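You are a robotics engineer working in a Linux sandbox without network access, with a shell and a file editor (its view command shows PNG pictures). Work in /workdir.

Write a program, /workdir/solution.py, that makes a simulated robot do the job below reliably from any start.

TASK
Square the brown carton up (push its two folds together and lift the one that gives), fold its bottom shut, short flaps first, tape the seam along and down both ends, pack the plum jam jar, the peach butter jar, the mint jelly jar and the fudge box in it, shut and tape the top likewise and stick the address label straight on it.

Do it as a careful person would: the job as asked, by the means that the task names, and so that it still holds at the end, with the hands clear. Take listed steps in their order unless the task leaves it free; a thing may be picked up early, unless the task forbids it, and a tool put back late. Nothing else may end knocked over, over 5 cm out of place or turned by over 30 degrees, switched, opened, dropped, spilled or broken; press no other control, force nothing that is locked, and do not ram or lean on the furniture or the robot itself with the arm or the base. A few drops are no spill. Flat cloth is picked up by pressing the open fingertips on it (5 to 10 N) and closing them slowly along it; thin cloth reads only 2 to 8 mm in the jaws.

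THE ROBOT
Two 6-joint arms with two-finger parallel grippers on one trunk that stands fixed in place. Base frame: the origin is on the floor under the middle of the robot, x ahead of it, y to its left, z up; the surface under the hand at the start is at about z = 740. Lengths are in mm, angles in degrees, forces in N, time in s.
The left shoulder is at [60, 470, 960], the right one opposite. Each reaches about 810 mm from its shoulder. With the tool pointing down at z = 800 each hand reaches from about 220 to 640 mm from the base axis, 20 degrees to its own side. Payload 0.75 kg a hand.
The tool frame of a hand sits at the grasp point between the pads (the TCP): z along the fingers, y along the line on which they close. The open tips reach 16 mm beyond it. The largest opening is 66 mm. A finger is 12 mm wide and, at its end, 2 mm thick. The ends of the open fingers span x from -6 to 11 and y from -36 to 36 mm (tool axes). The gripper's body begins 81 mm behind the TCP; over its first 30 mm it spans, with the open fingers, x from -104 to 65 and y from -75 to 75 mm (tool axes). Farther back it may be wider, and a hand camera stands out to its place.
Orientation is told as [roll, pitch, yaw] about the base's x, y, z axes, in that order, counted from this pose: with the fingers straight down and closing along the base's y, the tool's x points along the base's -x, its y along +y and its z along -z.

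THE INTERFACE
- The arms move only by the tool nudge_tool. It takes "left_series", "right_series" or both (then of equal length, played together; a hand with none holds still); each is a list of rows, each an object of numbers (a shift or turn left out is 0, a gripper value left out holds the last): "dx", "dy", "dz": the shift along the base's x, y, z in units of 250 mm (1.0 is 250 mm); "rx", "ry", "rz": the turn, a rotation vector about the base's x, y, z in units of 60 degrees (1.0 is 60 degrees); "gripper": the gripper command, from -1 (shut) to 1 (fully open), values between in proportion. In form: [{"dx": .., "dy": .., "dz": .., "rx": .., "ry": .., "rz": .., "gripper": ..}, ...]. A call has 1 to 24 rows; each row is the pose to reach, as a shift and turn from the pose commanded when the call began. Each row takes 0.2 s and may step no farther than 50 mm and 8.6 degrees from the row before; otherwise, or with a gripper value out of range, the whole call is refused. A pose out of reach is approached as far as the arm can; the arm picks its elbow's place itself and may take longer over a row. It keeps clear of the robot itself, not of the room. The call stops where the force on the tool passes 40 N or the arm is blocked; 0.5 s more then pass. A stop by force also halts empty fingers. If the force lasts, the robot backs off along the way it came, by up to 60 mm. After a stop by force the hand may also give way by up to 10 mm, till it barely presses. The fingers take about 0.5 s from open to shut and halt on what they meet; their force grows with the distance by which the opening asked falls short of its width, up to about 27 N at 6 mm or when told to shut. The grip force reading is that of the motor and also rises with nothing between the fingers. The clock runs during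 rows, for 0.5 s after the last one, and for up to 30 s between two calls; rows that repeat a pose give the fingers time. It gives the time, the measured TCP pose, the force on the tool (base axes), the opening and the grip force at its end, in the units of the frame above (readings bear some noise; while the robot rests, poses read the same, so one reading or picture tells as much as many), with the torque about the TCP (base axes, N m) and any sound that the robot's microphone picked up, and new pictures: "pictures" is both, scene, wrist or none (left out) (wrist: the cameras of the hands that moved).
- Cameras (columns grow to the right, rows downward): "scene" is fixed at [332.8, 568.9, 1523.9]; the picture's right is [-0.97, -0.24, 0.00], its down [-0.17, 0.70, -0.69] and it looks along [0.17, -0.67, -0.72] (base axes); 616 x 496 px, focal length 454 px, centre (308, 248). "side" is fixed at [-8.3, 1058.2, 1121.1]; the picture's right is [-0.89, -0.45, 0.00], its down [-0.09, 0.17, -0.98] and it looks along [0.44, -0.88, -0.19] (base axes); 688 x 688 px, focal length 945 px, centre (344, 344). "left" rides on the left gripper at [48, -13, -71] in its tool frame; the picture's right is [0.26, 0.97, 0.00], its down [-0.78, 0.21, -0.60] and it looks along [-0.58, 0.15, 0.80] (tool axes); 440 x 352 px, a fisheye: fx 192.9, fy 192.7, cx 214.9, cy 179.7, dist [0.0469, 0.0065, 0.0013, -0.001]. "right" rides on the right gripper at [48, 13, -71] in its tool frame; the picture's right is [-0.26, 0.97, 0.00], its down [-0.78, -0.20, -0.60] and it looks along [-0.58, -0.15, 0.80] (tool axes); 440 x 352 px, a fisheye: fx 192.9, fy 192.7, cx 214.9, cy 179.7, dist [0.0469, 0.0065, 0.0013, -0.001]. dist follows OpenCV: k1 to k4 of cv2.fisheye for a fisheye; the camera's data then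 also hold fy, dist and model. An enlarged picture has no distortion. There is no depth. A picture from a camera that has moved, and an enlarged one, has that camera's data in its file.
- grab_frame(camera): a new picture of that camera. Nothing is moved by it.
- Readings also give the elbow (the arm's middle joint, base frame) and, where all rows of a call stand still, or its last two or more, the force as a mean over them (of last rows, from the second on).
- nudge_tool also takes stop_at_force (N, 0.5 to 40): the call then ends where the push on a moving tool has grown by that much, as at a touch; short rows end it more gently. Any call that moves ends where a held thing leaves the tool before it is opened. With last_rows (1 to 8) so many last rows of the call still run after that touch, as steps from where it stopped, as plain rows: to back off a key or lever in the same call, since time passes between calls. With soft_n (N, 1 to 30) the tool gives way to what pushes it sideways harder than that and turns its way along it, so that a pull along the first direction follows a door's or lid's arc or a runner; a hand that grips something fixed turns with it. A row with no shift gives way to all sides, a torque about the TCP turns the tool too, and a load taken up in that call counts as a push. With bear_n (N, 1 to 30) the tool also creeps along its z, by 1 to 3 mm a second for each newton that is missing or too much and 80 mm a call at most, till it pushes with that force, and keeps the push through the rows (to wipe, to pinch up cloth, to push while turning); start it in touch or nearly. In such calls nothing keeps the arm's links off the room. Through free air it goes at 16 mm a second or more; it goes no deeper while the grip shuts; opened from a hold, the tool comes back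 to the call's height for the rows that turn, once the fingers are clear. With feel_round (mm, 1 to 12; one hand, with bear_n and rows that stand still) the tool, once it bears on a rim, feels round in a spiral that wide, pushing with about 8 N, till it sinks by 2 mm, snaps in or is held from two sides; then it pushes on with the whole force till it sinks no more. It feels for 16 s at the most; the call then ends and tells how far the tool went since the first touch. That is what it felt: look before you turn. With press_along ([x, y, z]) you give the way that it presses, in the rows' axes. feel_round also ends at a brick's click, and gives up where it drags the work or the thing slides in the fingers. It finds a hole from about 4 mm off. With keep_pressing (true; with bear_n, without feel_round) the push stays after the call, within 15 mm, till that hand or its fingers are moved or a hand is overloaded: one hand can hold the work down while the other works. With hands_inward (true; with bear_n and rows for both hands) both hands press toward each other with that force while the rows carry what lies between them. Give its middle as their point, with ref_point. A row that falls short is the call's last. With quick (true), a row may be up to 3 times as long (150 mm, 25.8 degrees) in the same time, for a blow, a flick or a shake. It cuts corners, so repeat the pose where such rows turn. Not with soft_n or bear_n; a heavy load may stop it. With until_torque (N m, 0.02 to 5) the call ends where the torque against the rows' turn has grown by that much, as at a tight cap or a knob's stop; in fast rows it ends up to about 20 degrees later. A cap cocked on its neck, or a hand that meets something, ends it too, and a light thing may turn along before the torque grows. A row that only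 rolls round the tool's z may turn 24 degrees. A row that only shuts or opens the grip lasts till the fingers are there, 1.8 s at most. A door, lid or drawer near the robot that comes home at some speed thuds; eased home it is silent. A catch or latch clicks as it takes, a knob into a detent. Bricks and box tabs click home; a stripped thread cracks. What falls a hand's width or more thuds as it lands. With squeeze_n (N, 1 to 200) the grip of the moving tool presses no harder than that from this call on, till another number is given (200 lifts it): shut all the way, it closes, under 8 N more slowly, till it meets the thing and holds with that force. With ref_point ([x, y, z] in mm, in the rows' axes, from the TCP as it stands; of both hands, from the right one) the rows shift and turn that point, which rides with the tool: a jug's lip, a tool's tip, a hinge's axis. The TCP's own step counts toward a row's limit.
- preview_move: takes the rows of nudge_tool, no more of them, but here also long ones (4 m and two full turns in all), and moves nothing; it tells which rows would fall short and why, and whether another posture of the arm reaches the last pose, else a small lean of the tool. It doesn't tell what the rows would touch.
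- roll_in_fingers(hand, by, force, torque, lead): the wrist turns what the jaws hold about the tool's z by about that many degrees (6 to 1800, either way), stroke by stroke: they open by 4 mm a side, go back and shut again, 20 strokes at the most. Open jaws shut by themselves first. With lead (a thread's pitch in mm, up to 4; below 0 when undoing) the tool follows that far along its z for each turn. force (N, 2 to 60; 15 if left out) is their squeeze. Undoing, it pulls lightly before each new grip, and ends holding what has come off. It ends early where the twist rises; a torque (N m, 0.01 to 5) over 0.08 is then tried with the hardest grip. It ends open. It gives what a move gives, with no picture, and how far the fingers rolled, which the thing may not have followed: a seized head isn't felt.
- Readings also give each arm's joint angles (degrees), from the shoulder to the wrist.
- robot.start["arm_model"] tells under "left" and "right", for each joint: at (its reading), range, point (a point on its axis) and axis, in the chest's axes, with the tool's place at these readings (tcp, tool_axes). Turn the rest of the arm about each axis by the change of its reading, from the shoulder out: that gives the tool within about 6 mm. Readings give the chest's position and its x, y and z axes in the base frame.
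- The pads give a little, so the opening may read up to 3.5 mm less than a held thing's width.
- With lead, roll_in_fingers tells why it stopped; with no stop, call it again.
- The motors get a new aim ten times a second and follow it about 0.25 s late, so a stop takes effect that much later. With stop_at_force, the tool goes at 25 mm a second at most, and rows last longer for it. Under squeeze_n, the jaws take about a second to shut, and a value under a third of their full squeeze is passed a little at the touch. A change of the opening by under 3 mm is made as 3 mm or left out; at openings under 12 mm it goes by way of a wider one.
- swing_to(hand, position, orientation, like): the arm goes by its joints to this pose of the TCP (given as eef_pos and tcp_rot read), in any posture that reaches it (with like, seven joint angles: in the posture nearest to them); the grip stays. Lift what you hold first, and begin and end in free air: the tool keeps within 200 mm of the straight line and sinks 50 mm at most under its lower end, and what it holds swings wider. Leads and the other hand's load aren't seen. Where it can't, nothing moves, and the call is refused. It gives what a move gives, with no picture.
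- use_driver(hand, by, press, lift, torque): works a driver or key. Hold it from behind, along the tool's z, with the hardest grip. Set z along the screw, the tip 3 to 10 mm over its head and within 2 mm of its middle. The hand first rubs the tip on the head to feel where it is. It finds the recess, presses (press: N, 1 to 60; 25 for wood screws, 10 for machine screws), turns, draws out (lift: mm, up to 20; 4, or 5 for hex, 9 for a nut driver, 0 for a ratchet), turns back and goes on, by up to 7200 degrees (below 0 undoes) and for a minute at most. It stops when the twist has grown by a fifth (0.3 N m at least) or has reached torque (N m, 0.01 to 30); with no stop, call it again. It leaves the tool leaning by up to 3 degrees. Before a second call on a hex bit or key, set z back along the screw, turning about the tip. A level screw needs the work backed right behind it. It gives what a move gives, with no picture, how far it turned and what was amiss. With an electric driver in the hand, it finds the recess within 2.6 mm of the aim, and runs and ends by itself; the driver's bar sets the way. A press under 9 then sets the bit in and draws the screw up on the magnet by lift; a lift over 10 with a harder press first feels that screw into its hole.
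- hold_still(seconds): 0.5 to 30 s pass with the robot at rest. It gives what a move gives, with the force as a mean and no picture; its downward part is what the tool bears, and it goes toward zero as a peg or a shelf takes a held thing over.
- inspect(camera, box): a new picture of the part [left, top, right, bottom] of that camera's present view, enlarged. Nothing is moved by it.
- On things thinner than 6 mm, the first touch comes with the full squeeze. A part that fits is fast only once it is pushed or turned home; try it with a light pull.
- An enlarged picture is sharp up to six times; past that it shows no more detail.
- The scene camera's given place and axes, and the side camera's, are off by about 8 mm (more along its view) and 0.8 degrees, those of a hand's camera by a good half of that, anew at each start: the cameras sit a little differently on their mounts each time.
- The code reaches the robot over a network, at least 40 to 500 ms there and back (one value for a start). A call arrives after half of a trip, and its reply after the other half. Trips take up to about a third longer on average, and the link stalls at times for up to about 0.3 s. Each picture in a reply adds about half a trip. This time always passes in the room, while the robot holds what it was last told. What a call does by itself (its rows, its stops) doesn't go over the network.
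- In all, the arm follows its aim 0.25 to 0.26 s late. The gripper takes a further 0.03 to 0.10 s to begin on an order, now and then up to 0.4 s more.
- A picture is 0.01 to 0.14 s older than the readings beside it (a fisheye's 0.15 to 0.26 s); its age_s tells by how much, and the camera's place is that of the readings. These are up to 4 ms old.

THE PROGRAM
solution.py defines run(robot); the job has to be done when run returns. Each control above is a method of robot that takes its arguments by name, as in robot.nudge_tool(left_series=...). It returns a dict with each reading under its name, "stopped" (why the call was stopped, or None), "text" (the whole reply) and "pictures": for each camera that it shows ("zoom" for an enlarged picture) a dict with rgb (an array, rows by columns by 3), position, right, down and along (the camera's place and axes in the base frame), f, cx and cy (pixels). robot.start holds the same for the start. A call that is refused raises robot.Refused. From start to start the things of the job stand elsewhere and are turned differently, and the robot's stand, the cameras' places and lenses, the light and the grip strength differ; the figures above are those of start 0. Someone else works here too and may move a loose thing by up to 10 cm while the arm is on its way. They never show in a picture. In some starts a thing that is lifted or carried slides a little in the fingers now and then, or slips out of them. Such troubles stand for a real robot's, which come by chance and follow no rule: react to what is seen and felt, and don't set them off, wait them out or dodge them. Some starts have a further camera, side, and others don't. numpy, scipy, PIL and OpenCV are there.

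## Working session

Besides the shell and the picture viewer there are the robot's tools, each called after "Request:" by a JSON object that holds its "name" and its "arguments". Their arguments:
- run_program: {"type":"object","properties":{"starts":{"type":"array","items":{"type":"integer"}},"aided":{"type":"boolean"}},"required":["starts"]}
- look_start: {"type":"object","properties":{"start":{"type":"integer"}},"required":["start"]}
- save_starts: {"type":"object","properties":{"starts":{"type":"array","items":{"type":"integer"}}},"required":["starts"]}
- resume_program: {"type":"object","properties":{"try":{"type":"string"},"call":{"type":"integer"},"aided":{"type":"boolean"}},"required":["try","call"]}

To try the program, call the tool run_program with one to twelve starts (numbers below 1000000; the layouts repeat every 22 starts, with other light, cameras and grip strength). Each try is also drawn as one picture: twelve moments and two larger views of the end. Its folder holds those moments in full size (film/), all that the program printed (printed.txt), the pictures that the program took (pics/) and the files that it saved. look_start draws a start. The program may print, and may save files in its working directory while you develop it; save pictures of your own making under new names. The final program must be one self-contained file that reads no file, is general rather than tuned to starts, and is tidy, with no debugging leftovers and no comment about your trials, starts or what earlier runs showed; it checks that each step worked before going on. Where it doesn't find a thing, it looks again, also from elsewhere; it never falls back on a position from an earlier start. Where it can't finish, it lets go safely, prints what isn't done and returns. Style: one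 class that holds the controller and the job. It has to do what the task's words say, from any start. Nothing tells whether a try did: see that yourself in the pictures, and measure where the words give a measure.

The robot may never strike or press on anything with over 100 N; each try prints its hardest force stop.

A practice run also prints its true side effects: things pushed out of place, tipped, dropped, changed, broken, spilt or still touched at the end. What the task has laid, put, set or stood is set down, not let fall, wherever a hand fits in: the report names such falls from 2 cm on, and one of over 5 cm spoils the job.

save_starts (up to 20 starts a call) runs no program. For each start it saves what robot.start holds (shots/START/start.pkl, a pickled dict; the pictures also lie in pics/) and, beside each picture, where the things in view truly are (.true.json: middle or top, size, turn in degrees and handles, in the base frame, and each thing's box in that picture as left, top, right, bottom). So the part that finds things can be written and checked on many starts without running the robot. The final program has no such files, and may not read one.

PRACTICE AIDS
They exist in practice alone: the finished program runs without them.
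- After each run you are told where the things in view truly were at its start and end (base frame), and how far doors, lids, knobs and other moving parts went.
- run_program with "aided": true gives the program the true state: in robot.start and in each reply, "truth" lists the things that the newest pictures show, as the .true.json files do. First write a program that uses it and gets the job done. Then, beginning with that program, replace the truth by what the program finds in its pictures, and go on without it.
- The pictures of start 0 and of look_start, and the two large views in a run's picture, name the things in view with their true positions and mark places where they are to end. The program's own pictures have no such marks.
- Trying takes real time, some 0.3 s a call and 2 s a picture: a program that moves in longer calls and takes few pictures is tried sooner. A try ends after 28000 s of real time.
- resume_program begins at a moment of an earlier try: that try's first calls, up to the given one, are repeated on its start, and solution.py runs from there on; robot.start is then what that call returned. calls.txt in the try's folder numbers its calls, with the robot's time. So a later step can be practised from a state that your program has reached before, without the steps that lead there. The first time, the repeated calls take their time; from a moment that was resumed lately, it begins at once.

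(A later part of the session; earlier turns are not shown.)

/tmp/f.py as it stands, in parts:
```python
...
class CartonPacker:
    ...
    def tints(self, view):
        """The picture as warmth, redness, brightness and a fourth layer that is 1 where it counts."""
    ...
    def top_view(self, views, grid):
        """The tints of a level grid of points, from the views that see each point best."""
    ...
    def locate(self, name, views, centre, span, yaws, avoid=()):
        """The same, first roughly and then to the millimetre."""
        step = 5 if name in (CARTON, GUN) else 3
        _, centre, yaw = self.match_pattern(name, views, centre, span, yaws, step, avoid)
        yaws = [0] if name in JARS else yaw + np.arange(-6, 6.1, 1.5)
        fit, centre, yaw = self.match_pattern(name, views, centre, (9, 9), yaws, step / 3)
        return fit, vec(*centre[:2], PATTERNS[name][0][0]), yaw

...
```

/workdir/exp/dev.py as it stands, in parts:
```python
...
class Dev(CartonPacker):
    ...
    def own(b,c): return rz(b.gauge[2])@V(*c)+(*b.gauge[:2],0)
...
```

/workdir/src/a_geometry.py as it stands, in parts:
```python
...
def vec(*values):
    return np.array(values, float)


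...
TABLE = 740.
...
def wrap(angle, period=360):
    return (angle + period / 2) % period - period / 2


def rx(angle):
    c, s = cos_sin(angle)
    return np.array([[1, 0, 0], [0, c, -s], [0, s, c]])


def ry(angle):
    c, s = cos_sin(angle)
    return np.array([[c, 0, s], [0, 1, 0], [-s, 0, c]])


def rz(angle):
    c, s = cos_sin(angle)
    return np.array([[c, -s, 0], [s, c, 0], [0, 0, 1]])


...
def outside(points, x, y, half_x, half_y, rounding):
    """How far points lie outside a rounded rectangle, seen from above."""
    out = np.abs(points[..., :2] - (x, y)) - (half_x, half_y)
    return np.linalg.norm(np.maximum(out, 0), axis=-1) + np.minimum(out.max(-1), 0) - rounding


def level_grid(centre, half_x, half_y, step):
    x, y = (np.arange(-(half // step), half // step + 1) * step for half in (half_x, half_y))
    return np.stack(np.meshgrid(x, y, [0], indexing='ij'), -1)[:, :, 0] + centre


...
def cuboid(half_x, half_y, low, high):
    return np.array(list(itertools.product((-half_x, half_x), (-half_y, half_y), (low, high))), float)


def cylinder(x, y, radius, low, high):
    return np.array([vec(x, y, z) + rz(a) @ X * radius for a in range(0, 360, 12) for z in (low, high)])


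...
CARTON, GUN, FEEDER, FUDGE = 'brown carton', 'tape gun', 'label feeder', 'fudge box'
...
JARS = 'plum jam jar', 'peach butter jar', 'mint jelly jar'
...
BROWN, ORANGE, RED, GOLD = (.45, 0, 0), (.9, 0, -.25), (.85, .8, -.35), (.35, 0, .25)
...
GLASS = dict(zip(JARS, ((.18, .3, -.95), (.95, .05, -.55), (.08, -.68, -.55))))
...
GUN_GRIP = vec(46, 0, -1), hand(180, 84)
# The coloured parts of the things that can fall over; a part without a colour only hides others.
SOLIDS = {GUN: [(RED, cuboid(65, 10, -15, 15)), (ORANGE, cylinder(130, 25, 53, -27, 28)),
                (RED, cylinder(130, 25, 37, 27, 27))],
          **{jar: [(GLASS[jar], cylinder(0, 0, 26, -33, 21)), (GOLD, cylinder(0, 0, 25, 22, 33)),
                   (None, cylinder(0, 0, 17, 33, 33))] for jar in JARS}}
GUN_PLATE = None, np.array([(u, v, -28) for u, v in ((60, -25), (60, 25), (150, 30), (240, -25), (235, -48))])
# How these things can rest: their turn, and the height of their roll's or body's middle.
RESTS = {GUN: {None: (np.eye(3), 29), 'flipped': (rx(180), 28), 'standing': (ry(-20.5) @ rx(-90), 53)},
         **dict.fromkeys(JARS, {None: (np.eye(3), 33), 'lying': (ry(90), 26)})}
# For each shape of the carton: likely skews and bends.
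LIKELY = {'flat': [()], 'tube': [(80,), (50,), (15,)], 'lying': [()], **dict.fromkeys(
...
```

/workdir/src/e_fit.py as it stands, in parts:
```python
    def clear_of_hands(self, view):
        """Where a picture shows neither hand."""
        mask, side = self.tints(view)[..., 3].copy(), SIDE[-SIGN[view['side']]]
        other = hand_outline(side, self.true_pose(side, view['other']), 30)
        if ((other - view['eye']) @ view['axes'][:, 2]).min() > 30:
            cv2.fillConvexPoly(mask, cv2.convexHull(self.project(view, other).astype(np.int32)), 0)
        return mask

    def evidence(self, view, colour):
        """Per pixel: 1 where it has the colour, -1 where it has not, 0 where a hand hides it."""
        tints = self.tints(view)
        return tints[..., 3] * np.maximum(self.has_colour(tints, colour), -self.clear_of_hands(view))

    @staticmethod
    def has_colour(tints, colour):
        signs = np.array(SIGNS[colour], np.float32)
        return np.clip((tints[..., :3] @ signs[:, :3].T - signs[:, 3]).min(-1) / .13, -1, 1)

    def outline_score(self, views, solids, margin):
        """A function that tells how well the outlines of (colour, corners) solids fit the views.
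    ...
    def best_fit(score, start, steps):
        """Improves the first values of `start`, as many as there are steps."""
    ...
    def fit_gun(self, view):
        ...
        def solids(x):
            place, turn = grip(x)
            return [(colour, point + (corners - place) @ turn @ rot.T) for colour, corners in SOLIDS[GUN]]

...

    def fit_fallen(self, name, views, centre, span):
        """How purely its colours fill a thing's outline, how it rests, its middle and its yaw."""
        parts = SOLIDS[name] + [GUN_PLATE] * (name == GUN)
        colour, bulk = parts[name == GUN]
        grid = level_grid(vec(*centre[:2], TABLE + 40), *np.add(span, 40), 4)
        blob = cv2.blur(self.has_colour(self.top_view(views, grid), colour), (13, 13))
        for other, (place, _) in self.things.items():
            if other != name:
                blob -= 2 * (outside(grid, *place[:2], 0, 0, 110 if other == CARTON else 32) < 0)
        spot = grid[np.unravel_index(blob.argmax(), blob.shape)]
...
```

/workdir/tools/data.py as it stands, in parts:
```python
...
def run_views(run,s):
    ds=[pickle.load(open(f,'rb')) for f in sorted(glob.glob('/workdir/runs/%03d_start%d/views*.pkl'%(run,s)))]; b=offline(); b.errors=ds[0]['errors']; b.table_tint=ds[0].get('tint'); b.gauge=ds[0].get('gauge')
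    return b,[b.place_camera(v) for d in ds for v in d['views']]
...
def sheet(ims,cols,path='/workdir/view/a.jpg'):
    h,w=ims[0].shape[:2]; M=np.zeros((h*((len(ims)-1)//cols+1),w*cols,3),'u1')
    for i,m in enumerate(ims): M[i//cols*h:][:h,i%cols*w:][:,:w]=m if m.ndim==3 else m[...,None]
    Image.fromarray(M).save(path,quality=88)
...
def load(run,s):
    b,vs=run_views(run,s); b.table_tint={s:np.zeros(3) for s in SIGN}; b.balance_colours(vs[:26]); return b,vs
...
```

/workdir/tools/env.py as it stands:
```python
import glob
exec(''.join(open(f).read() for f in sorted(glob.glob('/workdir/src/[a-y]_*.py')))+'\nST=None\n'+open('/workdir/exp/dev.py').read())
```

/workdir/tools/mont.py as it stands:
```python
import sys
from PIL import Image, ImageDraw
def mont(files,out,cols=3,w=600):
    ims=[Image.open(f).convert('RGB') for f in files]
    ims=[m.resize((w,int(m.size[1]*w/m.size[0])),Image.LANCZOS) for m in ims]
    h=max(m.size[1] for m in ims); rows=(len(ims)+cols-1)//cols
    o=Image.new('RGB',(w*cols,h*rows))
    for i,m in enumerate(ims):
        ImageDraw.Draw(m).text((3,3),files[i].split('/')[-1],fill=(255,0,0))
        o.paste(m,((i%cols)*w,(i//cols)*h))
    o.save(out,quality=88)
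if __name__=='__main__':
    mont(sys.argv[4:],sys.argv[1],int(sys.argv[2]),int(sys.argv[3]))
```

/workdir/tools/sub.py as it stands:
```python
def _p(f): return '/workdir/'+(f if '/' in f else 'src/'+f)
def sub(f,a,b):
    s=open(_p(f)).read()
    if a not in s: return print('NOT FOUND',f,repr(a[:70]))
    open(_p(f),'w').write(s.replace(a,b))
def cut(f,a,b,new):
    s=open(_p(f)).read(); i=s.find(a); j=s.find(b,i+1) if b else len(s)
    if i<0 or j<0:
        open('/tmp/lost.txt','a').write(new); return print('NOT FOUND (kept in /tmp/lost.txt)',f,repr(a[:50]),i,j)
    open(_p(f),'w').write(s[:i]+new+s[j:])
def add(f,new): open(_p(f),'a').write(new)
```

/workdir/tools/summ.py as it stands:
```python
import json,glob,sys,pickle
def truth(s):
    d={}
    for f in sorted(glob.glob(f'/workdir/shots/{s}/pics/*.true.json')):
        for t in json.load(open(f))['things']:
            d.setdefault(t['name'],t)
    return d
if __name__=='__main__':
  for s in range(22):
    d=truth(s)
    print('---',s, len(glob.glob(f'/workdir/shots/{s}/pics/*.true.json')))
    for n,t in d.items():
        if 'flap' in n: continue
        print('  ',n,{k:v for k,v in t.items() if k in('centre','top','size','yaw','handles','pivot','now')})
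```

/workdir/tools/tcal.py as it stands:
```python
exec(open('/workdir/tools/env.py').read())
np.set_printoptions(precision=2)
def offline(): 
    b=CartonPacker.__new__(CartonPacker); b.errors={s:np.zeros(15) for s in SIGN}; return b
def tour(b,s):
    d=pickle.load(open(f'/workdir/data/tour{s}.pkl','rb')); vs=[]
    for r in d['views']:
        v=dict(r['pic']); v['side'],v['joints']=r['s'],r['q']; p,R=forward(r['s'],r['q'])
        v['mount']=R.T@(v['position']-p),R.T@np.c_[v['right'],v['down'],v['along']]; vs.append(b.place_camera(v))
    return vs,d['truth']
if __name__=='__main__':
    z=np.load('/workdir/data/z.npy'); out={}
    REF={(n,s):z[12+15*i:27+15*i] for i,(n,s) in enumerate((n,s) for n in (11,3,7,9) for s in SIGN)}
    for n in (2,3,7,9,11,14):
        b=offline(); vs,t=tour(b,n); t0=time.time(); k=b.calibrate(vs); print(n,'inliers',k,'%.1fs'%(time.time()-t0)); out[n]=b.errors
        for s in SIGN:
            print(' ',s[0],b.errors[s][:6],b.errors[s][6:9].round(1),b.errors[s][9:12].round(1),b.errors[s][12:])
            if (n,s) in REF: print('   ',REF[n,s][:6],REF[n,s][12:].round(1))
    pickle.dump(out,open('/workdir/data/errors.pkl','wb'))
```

View /workdir/view/a.jpg

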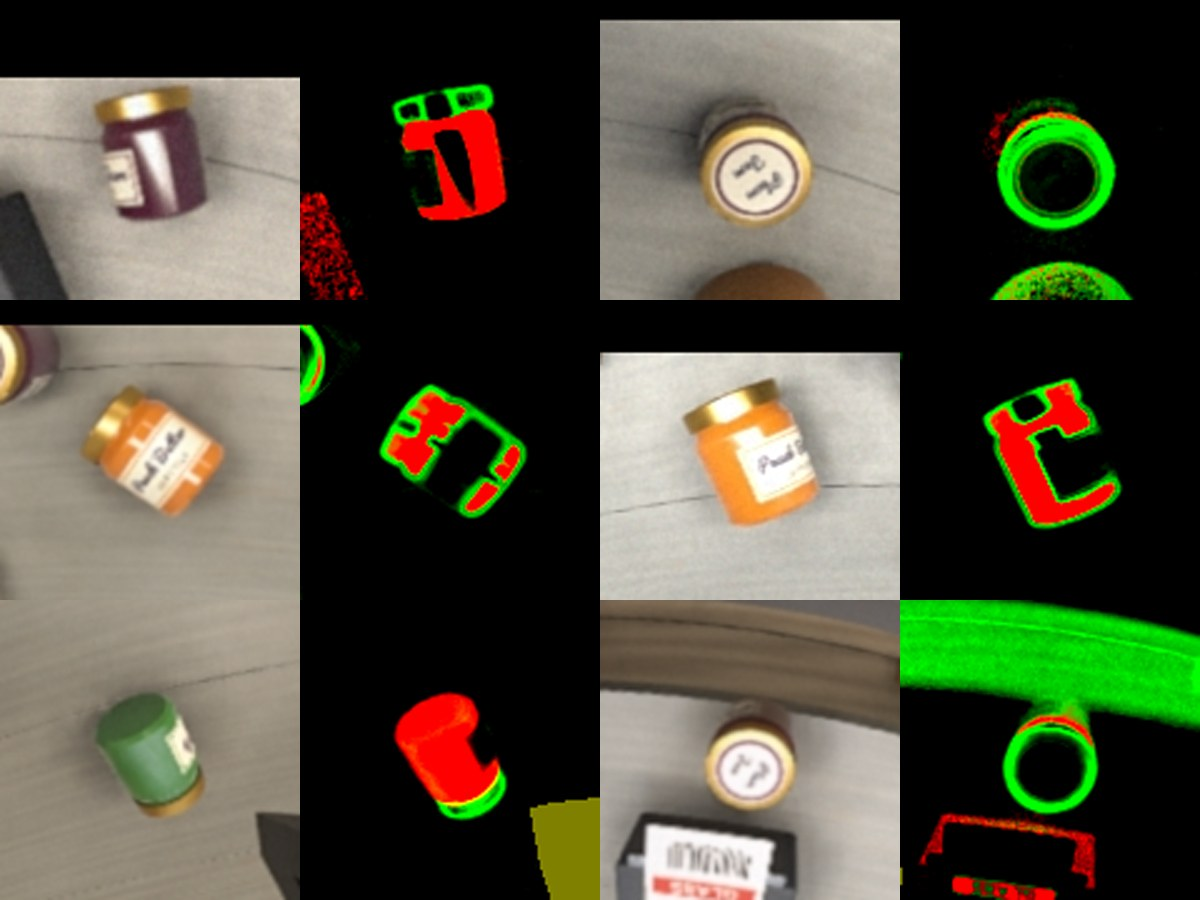

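```bash
cd /workdir && cat > /tmp/w.py <<'E'
exec(open('/workdir/tools/env.py').read()); exec(open('/workdir/tools/data.py').read())
ims=[]
for s in (110,111,114,116,118,119):
    b,vs=run_views(90,s); name=GUN; vs=[v for v in vs if v.get('name')==name and 'drop' in v]; v=vs[0]
    e=np.dstack([(b.evidence(v,RED)+1)*127,(b.evidence(v,ORANGE)+1)*127,0*v['rgb'][...,0]]).astype('u1')
    ims+=[v['rgb'],e]
sheet(ims,4)
E
python3 /tmp/w.py; grep -h "DROPPED tape\|gun at" runs/090_start11*/log.txt
```

```text
gun at 0 0.57
DROPPED tape gun from [ 516.1 -141.1 1162.5] -> [ 569. -282.6 768. ] yaw 163.0 tilt 174 [[655.0, -325.0, 761.0]] [307.0, 125.0, 58.0]
gun at 3 0.45
DROPPED tape gun from [ 608. -72.9 1111.3] -> [625.8 -73. 777. ] yaw -179.0 tilt 6 [[721.0, -53.0, 767.0]] [307.0, 125.0, 58.0]
gun at 0 0.57
DROPPED tape gun from [ 538. -139.6 1162.5] -> [ 577.5 -295.3 769. ] yaw -169.0 tilt 180 [[671.0, -302.0, 769.0]] [307.0, 125.0, 58.0]
gun at 1 0.21
DROPPED tape gun from [ 530. -36.5 1177.7] -> [ 685.8 -269.2 767. ] yaw -171.0 tilt 176 [[784.0, -276.0, 761.0]] [307.0, 125.0, 58.0]
gun at 3 0.64
DROPPED tape gun from [ 607.2 -72.5 1092.8] -> [636. -90.4 769. ] yaw 89.0 tilt 0 [[653.0, -188.0, 769.0]] [307.0, 125.0, 58.0]
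gun at 3 0.09
DROPPED tape gun from [ 609.7 -38.7 1147.2] -> [677.9 -98.6 789. ] yaw 164.0 tilt 90 [[761.0, -122.0, 772.0]] [307.0, 125.0, 58.0]
gun at 3 0.79
DROPPED tape gun from [ 606.5 -72.2 1077.3] -> [ 364.7 -167.5 767. ] yaw -162.0 tilt 176 [[458.0, -157.0, 761.0]] [307.0, 125.0, 58.0]
gun at 2 0.53
DROPPED tape gun from [ 589.5 -64.3 1095.9] -> [ 660.2 -143.1 789. ] yaw 127.0 tilt 90 [[718.0, -213.0, 772.0]] [307.0, 125.0, 58.0]
gun at 3 0.29
DROPPED tape gun from [ 608.8 -73.3 1128. ] -> [ 737.9 -115.7 769. ] yaw 112.0 tilt 0 [[785.0, -202.0, 769.0]] [307.0, 125.0, 58.0]
gun at 1 0.46
DROPPED tape gun from [ 541.5 -41.9 1177.9] -> [660. -31.6 769. ] yaw 124.0 tilt 0 [[730.0, -107.0, 769.0]] [307.0, 125.0, 58.0]
```

View /workdir/view/a.jpg

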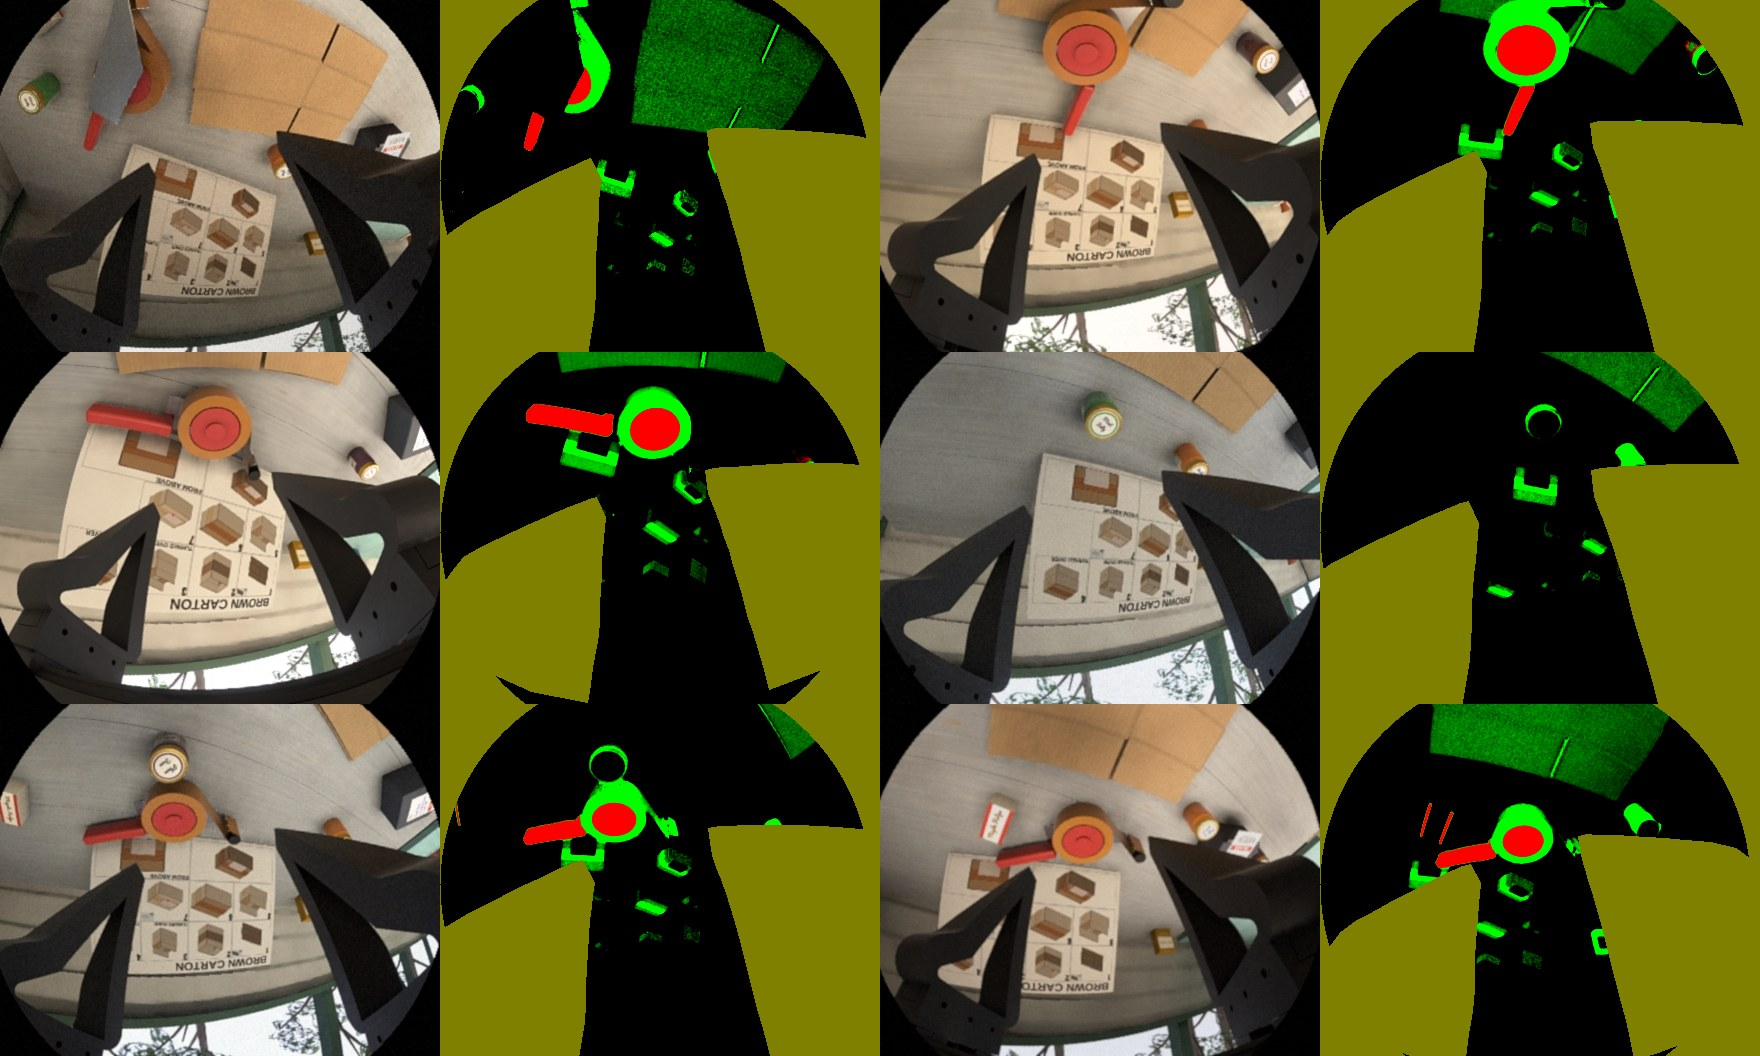

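```bash
cd /workdir && cat > /tmp/ed.py <<'E'
exec(open('/workdir/tools/sub.py').read())
s=open('/workdir/src/e_fit.py').read(); s=s[:s.index("\n    def fit_fallen")]; open('/workdir/src/e_fit.py','w').write(s)
sub('e_fit.py',"""        return tints[..., 3] * np.maximum(self.has_colour(tints, colour), -self.clear_of_hands(view))
""","""        telling = self.clear_of_hands(view)
        if colour in GLASS.values():  # a label or a gleam tells nothing
            telling *= tints[..., 2] < .15
        return tints[..., 3] * np.maximum(self.has_colour(tints, colour), -telling)
""")
add('e_fit.py','''
    def patches(self, name, views, centre, span):
        """The three spots where a thing's main colour shows best, away from the other things."""
        grid = level_grid(vec(*centre[:2], TABLE + 40), *span, 4)
        found = cv2.blur(self.has_colour(self.top_view(views, grid), SOLIDS[name][0][0]), (7, 7))
        for other, (place, _) in self.things.items():
            found -= (other != name) * (outside(grid, *place[:2], 0, 0, 75 if other == CARTON else 30) < 0)
        for _ in range(3):
            spot = grid[np.unravel_index(found.argmax(), found.shape)]
            found -= 2 * (outside(grid, *spot[:2], 0, 0, 45) < 0)
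            yield spot

    def fit_fallen(self, name, views, centre, span):
        """How distinct the best outline of a thing is, how the thing rests, its middle and its yaw."""
        def solids(x, rest, scale=1):
            turn, height = RESTS[name][rest]
            return [(colour, (corners.mean(0) * (1 - scale) + corners * scale) @ (rz(x[2]) @ turn).T
                     + (*x[:2], TABLE + height)) for colour, corners in SOLIDS[name]]

        fits = []
        for spot in self.patches(name, views, centre, span):
            score = self.outline_score(views, [part for yaw in range(0, 360, 90)
                                               for part in solids((*spot[:2], yaw), None)], .15)
            for rest in RESTS[name]:
                def fit(x):
                    return score(solids(x, rest))[0]

                tried = [vec(*(spot - corners.mean(0))[:2], yaw) for yaw in range(0, 360, 15)
                         for _, corners in solids((0, 0, yaw), rest)[:2]]
                x = max((self.best_fit(fit, start, vec(12, 12, 12))
                         for start in sorted(tried, key=fit)[-2:]), key=fit)
                fits.append((*score(solids(x, rest)), score(solids(x, rest, 1.4))[1], rest, x))
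        self.fits = fits
        _, purity, grown, rest, x = max(fits, key=lambda fit: fit[0] * max(0, fit[1] - fit[2]))
        return purity - grown, rest, vec(*x[:2], TABLE + RESTS[name][rest][1]), wrap(x[2])
''')
cut('a_geometry.py',"# The coloured parts of the things","# For each shape of the carton: likely","""# The coloured parts of the things that can fall over; a part without a colour only hides others.
SOLIDS = {GUN: [(RED, cuboid(65, 10, -15, 15)), (ORANGE, cylinder(130, 25, 53, -27, 28)),
                (RED, cylinder(130, 25, 37, 27, 27)), (RED, cylinder(130, 25, 37, -26, -26)),
                (None, vec((55, -25, -28), (55, 25, -28), (150, 30, -28), (240, -25, -28), (235, -48, -28)))],
          **{jar: [(GLASS[jar], cylinder(0, 0, 26, -33, 21)), (GOLD, cylinder(0, 0, 25, 22, 33)),
                   (None, cylinder(0, 0, 17, 33, 33))] for jar in JARS}}
# How these things can rest: their turn, and the height of their frame's origin.
RESTS = {GUN: {None: (np.eye(3), 29), 'flipped': (rx(180), 25), 'standing': (ry(-20.5) @ rx(-90), 32)},
         **dict.fromkeys(JARS, {None: (np.eye(3), 33), 'lying': (ry(90), 26)})}
""")
sub('e_fit.py',"in SOLIDS[GUN]]","in SOLIDS[GUN][:3]]")
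E
python3 /tmp/ed.py; cat > /tmp/v.py <<'E'
exec(open('/workdir/tools/env.py').read()); exec(open('/workdir/tools/data.py').read())
from multiprocessing import Pool
def one(a):
    run,s,name=a; b,vs=run_views(run,s); tn=TN.get(name,name)
    vs=[v for v in vs if v.get('name')==name and 'drop' in v] if run==90 else [v for v in vs if v['by']=='search'][-1:]
    ts=[v['truth'][tn] for v in vs if tn in v['truth']]
    if not ts: return ''
    t=ts[0]; c=Dev.own(b,t['handles'][0] if name==GUN else t['centre']); b.things=vs[0]['things']; o='%d %s tilt %3d '%(s,name[:4],t['tilt'])
    t0=time.time(); f,r,p,y=b.fit_fallen(name,vs,c+(20,20,0),(200,200))
    if name==GUN: y-=t['yaw']+b.gauge[2]
    o+='| %.2f %s e%2d y%4d '%(f,r,np.linalg.norm((p-c)[:2]),wrap(y))+' '.join('%s:%d/%.2f/%.2f/e%d'%(str(x[3])[:2],x[0],x[1],x[1]-x[2],math.dist(x[4][:2],c[:2])) for x in sorted(b.fits,key=lambda x:-x[0]*max(0,x[1]-x[2]))[:3])
    others=[b.things[j][0] for j in JARS if j!=name]; cc=Dev.own(b,t['centre'])
    for n in (1,3):
        fit,seen,_=b.locate(name,vs[:n],cc+(20,20,0),(130,130),[0] if name in JARS else np.arange(0,360,10),others); o+=' | pat %.2f e%d'%(fit,math.dist(seen[:2],cc[:2]))
    return o+' %.0fs'%(time.time()-t0)
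with Pool(2) as P:
    for o in P.map(one,[(90,s,j) for j in JARS+(GUN,) for s in range(110,120)]+[(88,167,JARS[1])]):
        if o: print(o)
E
time python3 /tmp/v.py
```

```text
110 plum tilt   0 | 1.11 None e 0 y -54 No:4524/0.35/1.11/e0 ly:887/0.45/0.44/e274 No:0/0.00/0.98/e212 | pat 0.62 e2 | pat 0.67 e2 2s
111 plum tilt   0 | 0.00 lying e363 y 163 ly:0/0.00/0.00/e363 No:-507/-0.16/0.08/e178 ly:-724/-0.23/0.14/e185 | pat 0.62 e1 | pat 0.67 e0 2s
112 plum tilt   0 | 1.27 None e 0 y -58 No:6269/0.53/1.27/e0 No:781/0.14/0.81/e236 No:0/0.00/-0.08/e260 | pat 0.65 e1 | pat 0.69 e1 1s
113 plum tilt   0 | 1.08 None e 2 y -41 No:3692/0.31/1.08/e2 ly:207/0.06/0.20/e195 ly:-39/-0.03/0.52/e200 | pat 0.62 e1 | pat 0.68 e1 2s
114 plum tilt   0 | 1.22 None e 0 y -43 No:5912/0.55/1.22/e0 No:1125/0.14/0.81/e162 ly:1180/0.53/0.43/e289 | pat 0.67 e0 | pat 0.71 e1 2s
115 plum tilt   0 | 0.29 lying e250 y  88 ly:268/0.08/0.29/e250 No:-902/-0.14/0.13/e221 No:-1078/-0.53/0.19/e175 | pat 0.62 e1 | pat 0.68 e0 2s
116 plum tilt   0 | 0.37 None e66 y -44 No:2441/0.46/0.37/e66 ly:-858/-0.35/0.10/e137 ly:-605/-0.27/0.18/e138 | pat 0.64 e1 | pat 0.66 e1 2s
117 plum tilt   0 | 0.79 lying e245 y-116 ly:217/0.22/0.79/e245 ly:192/0.20/0.77/e244 No:552/0.33/0.09/e276 | pat 0.65 e2 | pat 0.70 e1 2s
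118 plum tilt   0 | 0.40 lying e164 y -22 ly:8023/0.63/0.40/e164 ly:7691/0.62/0.41/e164 No:4367/0.55/0.36/e216 | pat 0.65 e2 | pat 0.69 e2 2s
119 plum tilt  90 | 0.58 lying e 1 y-160 ly:7428/0.41/0.58/e1 ly:1086/0.69/0.40/e226 ly:1012/0.68/0.39/e227 | pat 0.32 e145 | pat 0.32 e145 2s
110 peac tilt   0 | 0.99 None e 2 y -15 No:3849/0.27/0.99/e2 ly:1427/0.47/0.49/e209 ly:791/0.19/0.54/e219 | pat 0.59 e1 | pat 0.63 e1 2s
112 peac tilt  90 | 0.64 lying e 2 y 171 ly:13426/0.63/0.64/e2 ly:12351/0.62/0.68/e2 ly:13056/0.65/0.60/e2 | pat 0.24 e65 | pat 0.26 e65 3s
113 peac tilt   0 | 0.90 None e 4 y -62 No:2254/0.18/0.90/e4 ly:428/0.39/0.47/e286 No:507/0.23/0.21/e204 | pat 0.57 e0 | pat 0.62 e2 3s
114 peac tilt  90 | 0.69 lying e 1 y-126 ly:3806/0.28/0.69/e1 ly:2046/0.18/0.61/e8 ly:-1358/-0.69/0.11/e169 | pat 0.52 e13 | pat 0.50 e13 2s
115 peac tilt   0 | 0.84 None e 1 y -29 No:2145/0.18/0.84/e1 ly:1149/0.32/0.18/e228 ly:1165/0.33/0.17/e227 | pat 0.54 e2 | pat 0.59 e0 2s
116 peac tilt   0 | 1.13 None e 2 y -48 No:5652/0.47/1.13/e2 ly:644/0.31/0.33/e282 ly:254/0.13/0.58/e161 | pat 0.65 e1 | pat 0.69 e0 2s
117 peac tilt   0 | 0.54 lying e 9 y -90 ly:979/0.12/0.54/e9 No:3317/0.45/0.12/e46 No:473/0.17/0.36/e192 | pat 0.54 e7 | pat 0.53 e6 2s
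118 peac tilt  90 | 0.58 lying e 1 y-161 ly:5353/0.29/0.58/e1 ly:3889/0.25/0.52/e9 No:0/0.00/0.92/e271 | pat 0.36 e9 | pat 0.47 e13 2s
119 peac tilt   0 | 0.26 lying e213 y -13 ly:8572/0.87/0.26/e213 ly:8124/0.86/0.26/e213 ly:7181/0.83/0.29/e203 | pat 0.54 e5 | pat 0.57 e4 2s
110 mint tilt   0 | 1.11 None e 1 y -30 No:5432/0.52/1.11/e1 No:5279/0.52/1.11/e1 No:-4935/-0.63/0.13/e41 | pat 0.67 e1 | pat 0.74 e1 2s
111 mint tilt   0 | 1.18 None e 1 y  -9 No:5438/0.56/1.18/e1 No:5367/0.56/1.19/e1 No:5306/0.55/1.18/e1 | pat 0.66 e1 | pat 0.71 e0 2s
113 mint tilt   0 | 1.19 None e 1 y -29 No:5180/0.49/1.19/e1 No:5127/0.49/1.18/e1 No:-4877/-0.66/0.12/e42 | pat 0.65 e0 | pat 0.71 e1 2s
114 mint tilt  90 | 0.96 lying e 3 y  11 ly:12080/0.88/0.96/e3 ly:4432/0.37/0.72/e10 ly:4944/0.42/0.42/e8 | pat 0.33 e23 | pat 0.28 e23 2s
115 mint tilt   0 | 1.04 None e 0 y -37 No:4419/0.40/1.04/e0 No:-4922/-0.64/0.11/e40 No:-5538/-0.66/0.10/e39 | pat 0.62 e0 | pat 0.69 e1 2s
116 mint tilt   0 | 1.15 None e 0 y -35 No:7166/0.55/1.15/e0 No:7136/0.55/1.15/e0 No:7008/0.55/1.14/e0 | pat 0.65 e1 | pat 0.70 e1 2s
117 mint tilt   0 | 1.15 None e 0 y -14 No:4880/0.46/1.15/e0 No:4794/0.45/1.15/e0 No:0/0.00/0.00/e251 | pat 0.66 e1 | pat 0.72 e0 2s
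118 mint tilt   0 | 1.11 None e 2 y -12 No:4814/0.45/1.11/e2 No:4577/0.45/1.11/e2 No:4617/0.44/1.10/e2 | pat 0.64 e2 | pat 0.71 e2 1s
119 mint tilt   0 | 1.03 None e 1 y -41 No:3774/0.36/1.03/e1 No:3686/0.36/1.02/e1 No:-5202/-0.70/0.10/e42 | pat 0.64 e0 | pat 0.69 e1 2s
110 tape tilt 174 | 0.93 flipped e 2 y  -1 fl:3643/0.50/0.93/e2 fl:2708/0.54/0.93/e2 No:1120/0.18/0.64/e5 | pat 0.37 e38 | pat 0.37 e43 6s
111 tape tilt   6 | 1.02 None e 5 y   0 No:7503/0.83/1.02/e5 No:7329/0.82/1.02/e5 fl:3785/0.76/0.92/e253 | pat 0.71 e5 | pat 0.72 e3 6s
112 tape tilt 180 | 0.86 flipped e 2 y   0 fl:3750/0.54/0.86/e2 fl:3268/0.56/0.85/e2 No:2263/0.30/0.65/e5 | pat 0.38 e52 | pat 0.37 e53 8s
113 tape tilt 176 | 0.68 flipped e 6 y   2 fl:1919/0.49/0.68/e6 fl:1631/0.50/0.68/e5 fl:1252/0.51/0.67/e5 | pat 0.41 e48 | pat 0.41 e48 6s
114 tape tilt   0 | 1.14 None e 2 y   1 No:9036/0.87/1.14/e2 No:7805/0.86/1.10/e1 fl:4445/0.77/1.28/e2 | pat 0.73 e4 | pat 0.75 e3 5s
115 tape tilt  90 | 0.58 standing e 3 y   0 st:4324/0.57/0.58/e3 st:3408/0.57/0.58/e4 st:3156/0.57/0.58/e3 | pat 0.35 e41 | pat 0.40 e23 5s
116 tape tilt 176 | 1.06 flipped e15 y -14 fl:153/0.83/1.06/e15 No:147/0.82/1.04/e30 st:135/0.72/0.93/e33 | pat 0.13 e206 | pat 0.24 e157 5s
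117 tape tilt  90 | 0.83 standing e 3 y   0 st:4912/0.70/0.83/e3 st:4435/0.70/0.81/e4 st:3350/0.70/0.80/e3 | pat 0.41 e8 | pat 0.41 e7 6s
118 tape tilt   0 | 1.05 None e 3 y   2 No:8597/0.77/1.05/e3 No:5940/0.78/1.03/e2 fl:3996/0.77/1.22/e1 | pat 0.63 e3 | pat 0.66 e3 5s
119 tape tilt   0 | 1.07 None e 1 y   1 No:8204/0.77/1.07/e1 No:6397/0.76/1.04/e3 fl:3942/0.74/1.20/e3 | pat 0.65 e5 | pat 0.69 e3 5s
167 peac tilt  90 | 0.56 lying e 3 y 102 ly:1054/0.23/0.56/e3 ly:379/0.09/0.49/e5 ly:345/0.08/0.49/e5 | pat 0.53 e19 | pat 0.53 e19 1s
real	0m59.889s
user	1m33.388s
sys	0m1.812s
```

```bash
cd /workdir && for r in 079 081 082 084 086 088; do for d in runs/${r}_start*; do grep -H -B3 -A4 "MISHAP.*\(left the tool\|slipped\)" $d/log.txt 2>/dev/null | cut -c1-210 | sed 's/log.txt//; s/runs\///' ; done; done | head -90; grep -il "slip" runs/089*/*.txt | head; ls runs/089_start183
```

```text
086_start134/-[150 55 84] p-0.8 e [-1 1 -8] F-4
086_start134/-! grip [45.2 0.1 -1.3] [ 0.4 -3.9 -1.2] 0.84
086_start134/-! start_strip:1764 ['heard: thud', 'stopped in row 7 (right hand): the held thing left the tool; the commanded pose is now the measured one']
086_start134/:! MISHAP stopped in row 7 (right hand): the held thing left the tool; the commanded pose is now the measured one
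086_start134/-! carton inverted [396.8 16.8 -23. 2.2] [51. 57. 91. 90.] 0.88
086_start134/-err [-0.8 -0.9] 0.2 true [ 3. 50. 54. 101. 96.]
086_start134/-! tape 0.33 [ -0.1 -22.8 0. ]
086_start134/-folded left right | l e[ 3 -4 19] F[ 1 0 12] o0 | r e[ 1 2 10] F[0 0 8] o0
086_start153/-err [-0.3 1.4]
086_start153/-picked mint jelly jar -30.0 0 | l e[-1 1 0] F[ 2 -2 1] o66 | r e[2 0 1] F[-2 -1 3] o50
086_start153/-! carry_over:1379 ['stopped in row 4 (right hand): the held thing left the tool; the commanded pose is now the measured one']
086_start153/:! MISHAP stopped in row 4 (right hand): the held thing left the tool; the commanded pose is now the measured one
086_start153/-! carton upright [403.3 -11.6 -22.4 -1.4] [ 9. -1. 1. 1.] 0.87
086_start153/-err [ 1. -1.7] 1.8 true [-2. 1. -2. -0. 0.] plum[-60 -41 -60] peac[ 62 -41 -60]
086_start153/-! seen mint jelly jar 0.61 [-1. -3. 0.] 0
086_start153/-err [-0.3 0.4]
088_start159/-err [0.4 3.1]
088_start159/-picked peach butter jar 60.0 0 | l e[ 1 -1 0] F[-7 1 2] o51 | r e[ 0 1 -5] F[-1 -1 -1] o66
088_start159/-! carry_over:1381 ['stopped in row 4 (left hand): the held thing left the tool; the commanded pose is now the measured one']
088_start159/:! MISHAP stopped in row 4 (left hand): the held thing left the tool; the commanded pose is now the measured one
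088_start159/-! carton upright [406.6 36.7 -22.2 -1.5] [ 3. -1. -1. 0.] 0.85
088_start159/-err [ 1.3 -1. ] 0.9 true [-3. 1. -2. 0. -2.] plum[-55 -35 -60]
088_start159/-! seen peach butter jar 0.57 [ 0. -6. 0.] 0
088_start159/-err [0.4 2.1]
088_start167/-picked peach butter jar 0.0 0 | l e[ 1 1 -1] F[0 0 0] o51 | r e[1 1 8] F[ 0 0 -1] o66
088_start167/-! aside peach butter jar [600. 560. 740.]
088_start167/-! carry_over:1381 ['heard: thud', 'stopped in row 1 (left hand): the held thing left the tool; the commanded pose is now the measured one']
088_start167/:! MISHAP stopped in row 1 (left hand): the held thing left the tool; the commanded pose is now the measured one
088_start167/-! seen peach butter jar 0.22 [-11. -9. 0.] 0
088_start167/-! searched peach butter jar 0.55 [-22. 47. 0.] 0
088_start167/-err [-14.8 -10. ]
088_start167/-! seen peach butter jar 0.55 [ 0. -11. 0.] 0
calls.txt
film
film.png
pics
printed.txt
solution.py
```

```bash
cd /workdir && ls runs/089_start183/film runs/086_start134/film | tr '\n' ' '; python3 - <<'E'
exec(open('/workdir/tools/env.py').read()); exec(open('/workdir/tools/data.py').read())
b,vs=run_views(86,134)
for v in vs:
    t=v['truth'].get('red tape gun')
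    if t and v['step']=='bottom': print(v['by'],v['time'],t['centre'],t['yaw'],t['tilt'],t.get('handles'))
E
python3 tools/mont.py view/a.jpg 2 700 runs/089_start183/film/*end* runs/086_start134/film/*end* 2>&1 | tail -1
```

```text
runs/086_start134/film: 00_0s.png 01_37s.png 02_64s.png 03_102s.png 04_130s.png 05_216s.png 06_269s.png 07_374s.png 08_464s.png 09_635s.png 10_745s.png 11_824s.png  runs/089_start183/film: 00_0s.png 01_38s.png 02_61s.png 03_98s.png 04_171s.png 05_216s.png 06_309s.png 07_383s.png 08_533s.png 09_736s.png 10_817s.png 11_926s.png still_there 544.9 [489.0, -263.0, 769.0] 6.0 0 [[397.0, -290.0, 769.0]]
measure_gun 568.0 [572.0, -71.0, 1103.0] -10.0 91 [[548.0, -63.0, 1195.0]]
still_there 731.4 [752.0, -147.0, 789.0] 133.0 90 [[815.0, -215.0, 772.0]]
FileNotFoundError: [Errno 2] No such file or directory: 'runs/089_start183/film/*end*'
```

```bash
cd /workdir && python3 tools/mont.py view/a.jpg 2 640 runs/089_start183/film/09* runs/089_start183/film/11* runs/086_start134/film/09* runs/086_start134/film/11*; cat tools/summ2.py | head -20; python3 - <<'E'
import json,glob
for s in range(22):
    for f in glob.glob('/workdir/shots/%d/**/*scene*.true.json'%s,recursive=True)[:1]:
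        t=json.load(open(f)); t=t['things'] if isinstance(t,dict) else t
        print(s,[(x['name'][:14],x['centre'],x.get('yaw'),x.get('size')) for x in t if 'board' in x['name'] or 'instr' in x['name']])
E
```

```text
from summ import truth
import glob,json
for s in range(22):
    d=truth(s)
    if s+22<40:
        for k,v in truth(s+22).items(): d.setdefault(k,v)
    def f(n):
        t=d.get(n)
        return '---' if t is None else '%d,%d,%d'%(t['centre'][0],t['centre'][1],t['yaw'])
    c=json.load(open(f'/workdir/shots/{s}/pics/000_scene.json'))
    print(s,len(glob.glob(f'/workdir/shots/{s}/pics/*.true.json')),'C',f('brown carton'),d['brown carton']['size'],'G',f('red tape gun'),'F',f('label feeder'),'|',f('plum jam jar'),f('peach butter jar'),f('mint jelly jar'),f('fudge box'),c['position'],d['brown carton']['foot_top_z'])
names=set()
for s in range(40): names|=set(truth(s))
print(names)
print([len(glob.glob(f'/workdir/shots/{s}/pics/*.true.json')) for s in range(40)])
0 []
1 []
2 []
3 []
4 []
5 []
6 []
7 []
8 []
9 []
10 []
11 []
12 []
13 []
14 []
15 []
16 []
17 []
18 []
19 []
20 []
21 []
```

View /workdir/view/a.jpg

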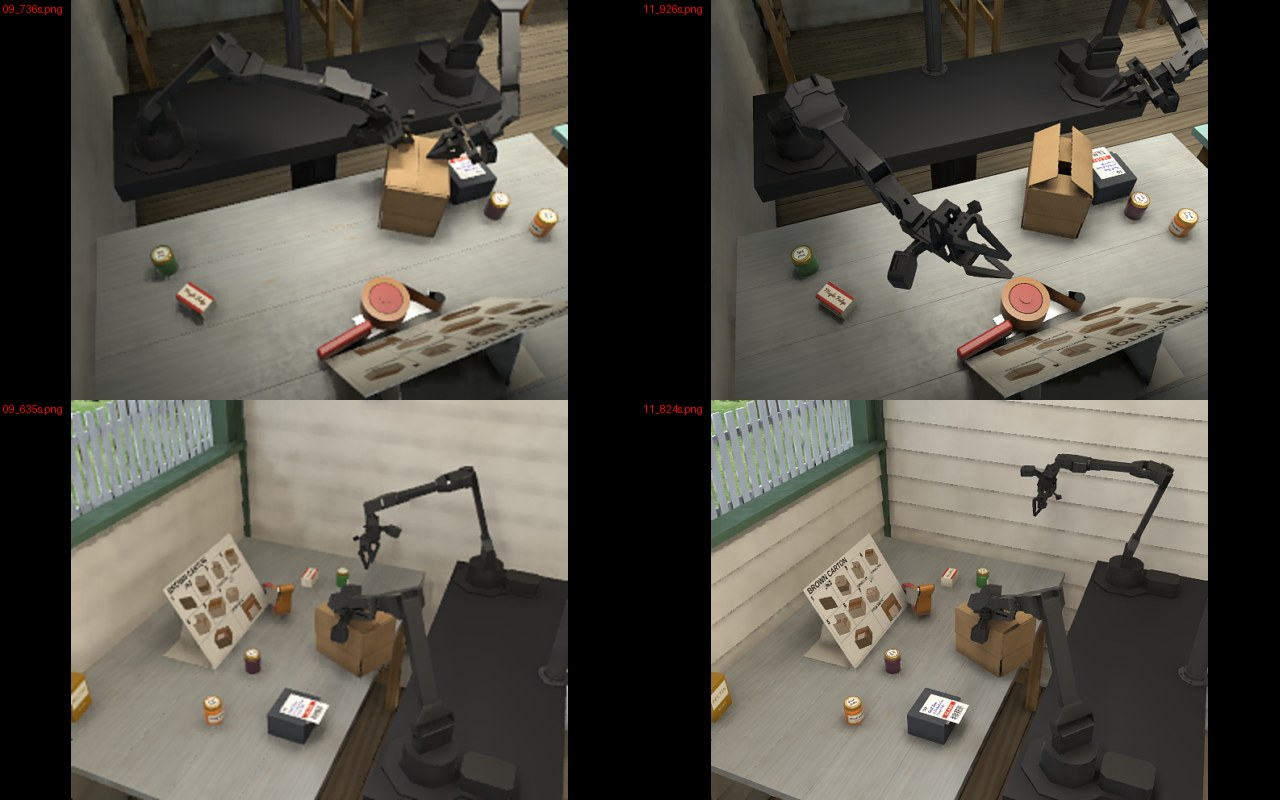

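```bash
cd /workdir
cat src/p_label.py; cat tools/sub.py; cat final; grep -n "over_carton\|gun_shift\|WIDTHS" src/*.py
```

```text
    # ------------------------------------------------------------------ labelling

    @staticmethod
    def label_corner(heading):
        """Where the fingertips go on the label, so that the fingers keep off the feeder."""
        return vec(min(-49, -38.5 + .15 * heading), 22, 0)

    def label_pinch(self, heading, pitch, up=0, back=0):
        """The left hand on the corner of the label that stands out from the feeder."""
        centre, yaw = self.things[LABEL]
        axes = rz(yaw + 90)
        point = centre + axes @ (self.label_corner(heading) + Z * up - rz(heading) @ X * back)
        return tips_at(point, axes @ hand(heading, pitch, -90))

    def take_label(self):
        """Peels the label off the feeder. Gives the hand's heading against the label's length."""
        def cost(way):
            poses = [self.label_pinch(*way, 0, back) for back in (0, 30)]
            wrists = [point - rot[:, 2] * HAND for point, rot in poses]
            room = min(max(x - 205, z - 930) for x, _, z in wrists)
            joints = min(joint_room(self.postures('left', pose)[0])
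                         for pose in poses + [self.label_pinch(*way, 110, 60)])
            return 4 * max(0, 20 - room) + 5 * max(0, 14 - joints) + abs(way[0] + 70) + 3 * way[1]

        self.search(LABEL, 'left')
        heading, pitch = min(itertools.product(range(-90, -39, 10), (15, 25, 35)), key=cost)
        self.swing('left', self.label_pinch(heading, pitch, 110, 60), self.label_pinch(heading, pitch),
                   self.at(-49, 51, 20, hand(heading, 15, -90)))
        self.go('left', self.label_pinch(heading, pitch, 55, 35) + (24 if pitch < 20 else 30,))
        expect(self.still_there(LABEL, 'left'), 'the label had moved')
        self.go('left', self.label_pinch(heading, pitch, 0, 30))
        self.settle('left')
        self.go('left', self.label_pinch(heading, pitch), speed=30)
        self.grip('left', 0)
        self.trace('label', heading, pitch)
        point, rot = self.goal('left')
        room = np.clip((point - rot[:, 2] * HAND)[0] - 235, 0, 60)
        back = rz(self.things[LABEL][1]) @ -Y * room
        self.go('left', *[self.shifted('left', back * part + Z * up)
                          for part, up in ((0, 15), (.35, 40), (1, 80), (1, 130))], speed=30)
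        return heading

    def stick_label(self):
        """Lays the label on the left top flap, along the seam, and presses it on."""
        centre, yaw = self.find_carton('upright')
        found = self.locate(STUCK, self.views, centre, (50, 60), yaw + np.arange(-110, -69, 10))
        self.trace('! stuck', round(found[0], 2), rz(-yaw) @ (found[1] - centre), found[2] + 90 - yaw)
        if found[0] > LIKENESS[STUCK]:
            return True
        heading = self.take_label()

        def laid(z, pitch, droop):
            return self.at(*self.label_corner(heading) + (0, 27, z), ry(-droop) @ hand(heading, pitch, -90))

        def dab(x, y, z):
            return self.at(x, y, z, hand(90, 60), 50)

        self.swing('right', dab(0, -60, 150)[:2])
        self.go('left', laid(105, 8, 15))
        self.settle('left')
        self.go('left', laid(40, 8, 15), laid(25, 8, 12), laid(14, 12, 5), laid(7, 15, 0), speed=30)
        self.go('right', dab(22, 22, 30))
        self.go('right', dab(22, 22, -6), speed=40)
        self.trace('pressed')
        self.grip('left', 14)
        self.shift('left', -40 * self.goal('left')[1][:, 2], speed=30)
        self.shift('left', vec(0, 60, 100), 66)
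        for x, y in ((22, 57), (22, 5), (-22, 5), (-22, 30), (-22, 57)):
            self.go('right', self.shifted('right', Z * 26), dab(x, y, 20), dab(x, y, -6), speed=70)
        self.shift('right', vec(0, -80, 120), 66)
        return False
def _p(f): return '/workdir/'+(f if '/' in f else 'src/'+f)
def sub(f,a,b):
    s=open(_p(f)).read()
    if a not in s: return print('NOT FOUND',f,repr(a[:70]))
    open(_p(f),'w').write(s.replace(a,b))
def cut(f,a,b,new):
    s=open(_p(f)).read(); i=s.find(a); j=s.find(b,i+1) if b else len(s)
    if i<0 or j<0:
        open('/tmp/lost.txt','a').write(new); return print('NOT FOUND (kept in /tmp/lost.txt)',f,repr(a[:50]),i,j)
    open(_p(f),'w').write(s[:i]+new+s[j:])
def add(f,new): open(_p(f),'a').write(new)
#!/usr/bin/env python3
# builds the final solution.py from src (development lines stripped)
import glob,re,ast,sys
s=''.join(open(f).read() for f in sorted(glob.glob('/workdir/src/[a-y]_*.py')))
tree=ast.parse(s); drop=set()
for n in ast.walk(tree):
    if isinstance(n,ast.Expr) and isinstance(n.value,ast.Call) and isinstance(n.value.func,ast.Attribute) and n.value.func.attr in('trace','tape_report'):
        drop|=set(range(n.lineno,n.end_lineno+1))
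s=''.join(l for i,l in enumerate(s.splitlines(True),1) if i not in drop)
s=s.rstrip('\n')+'\n\n\ndef run(robot):\n    CartonPacker(robot).do_job()\n'
ast.parse(s); open(sys.argv[1] if sys.argv[1:] else '/workdir/solution.py','w').write(s)
print(len(s.splitlines()),'lines; longest',max(map(len,s.splitlines())))
src/a_geometry.py:266:WIDTHS = {GUN: 23, FUDGE: 45, **{jar: 52 for jar in JARS}}
src/b_control.py:26:        self.gun_shift, self.tries, self.packed, self.way_back = 0, 0, {}, []
src/b_control.py:249:    def over_carton(self, side):
src/b_control.py:259:        inside = self.shape == 'upright' and self.over_carton(side)
src/m_pack.py:45:        return abs(self.opening(side) - WIDTHS[name] + 1) < (6 if name == GUN else 4)
src/m_pack.py:191:        self.set_down(pose(x, y, -2, turn)[0], WIDTHS[name] + 8)
src/m_pack.py:215:        elif self.shape == 'upright' and self.over_carton(side):
src/o_tape.py:37:        self.gun_shift += shift
src/o_tape.py:64:            self.shift_gun_place(-self.gun_shift)
```

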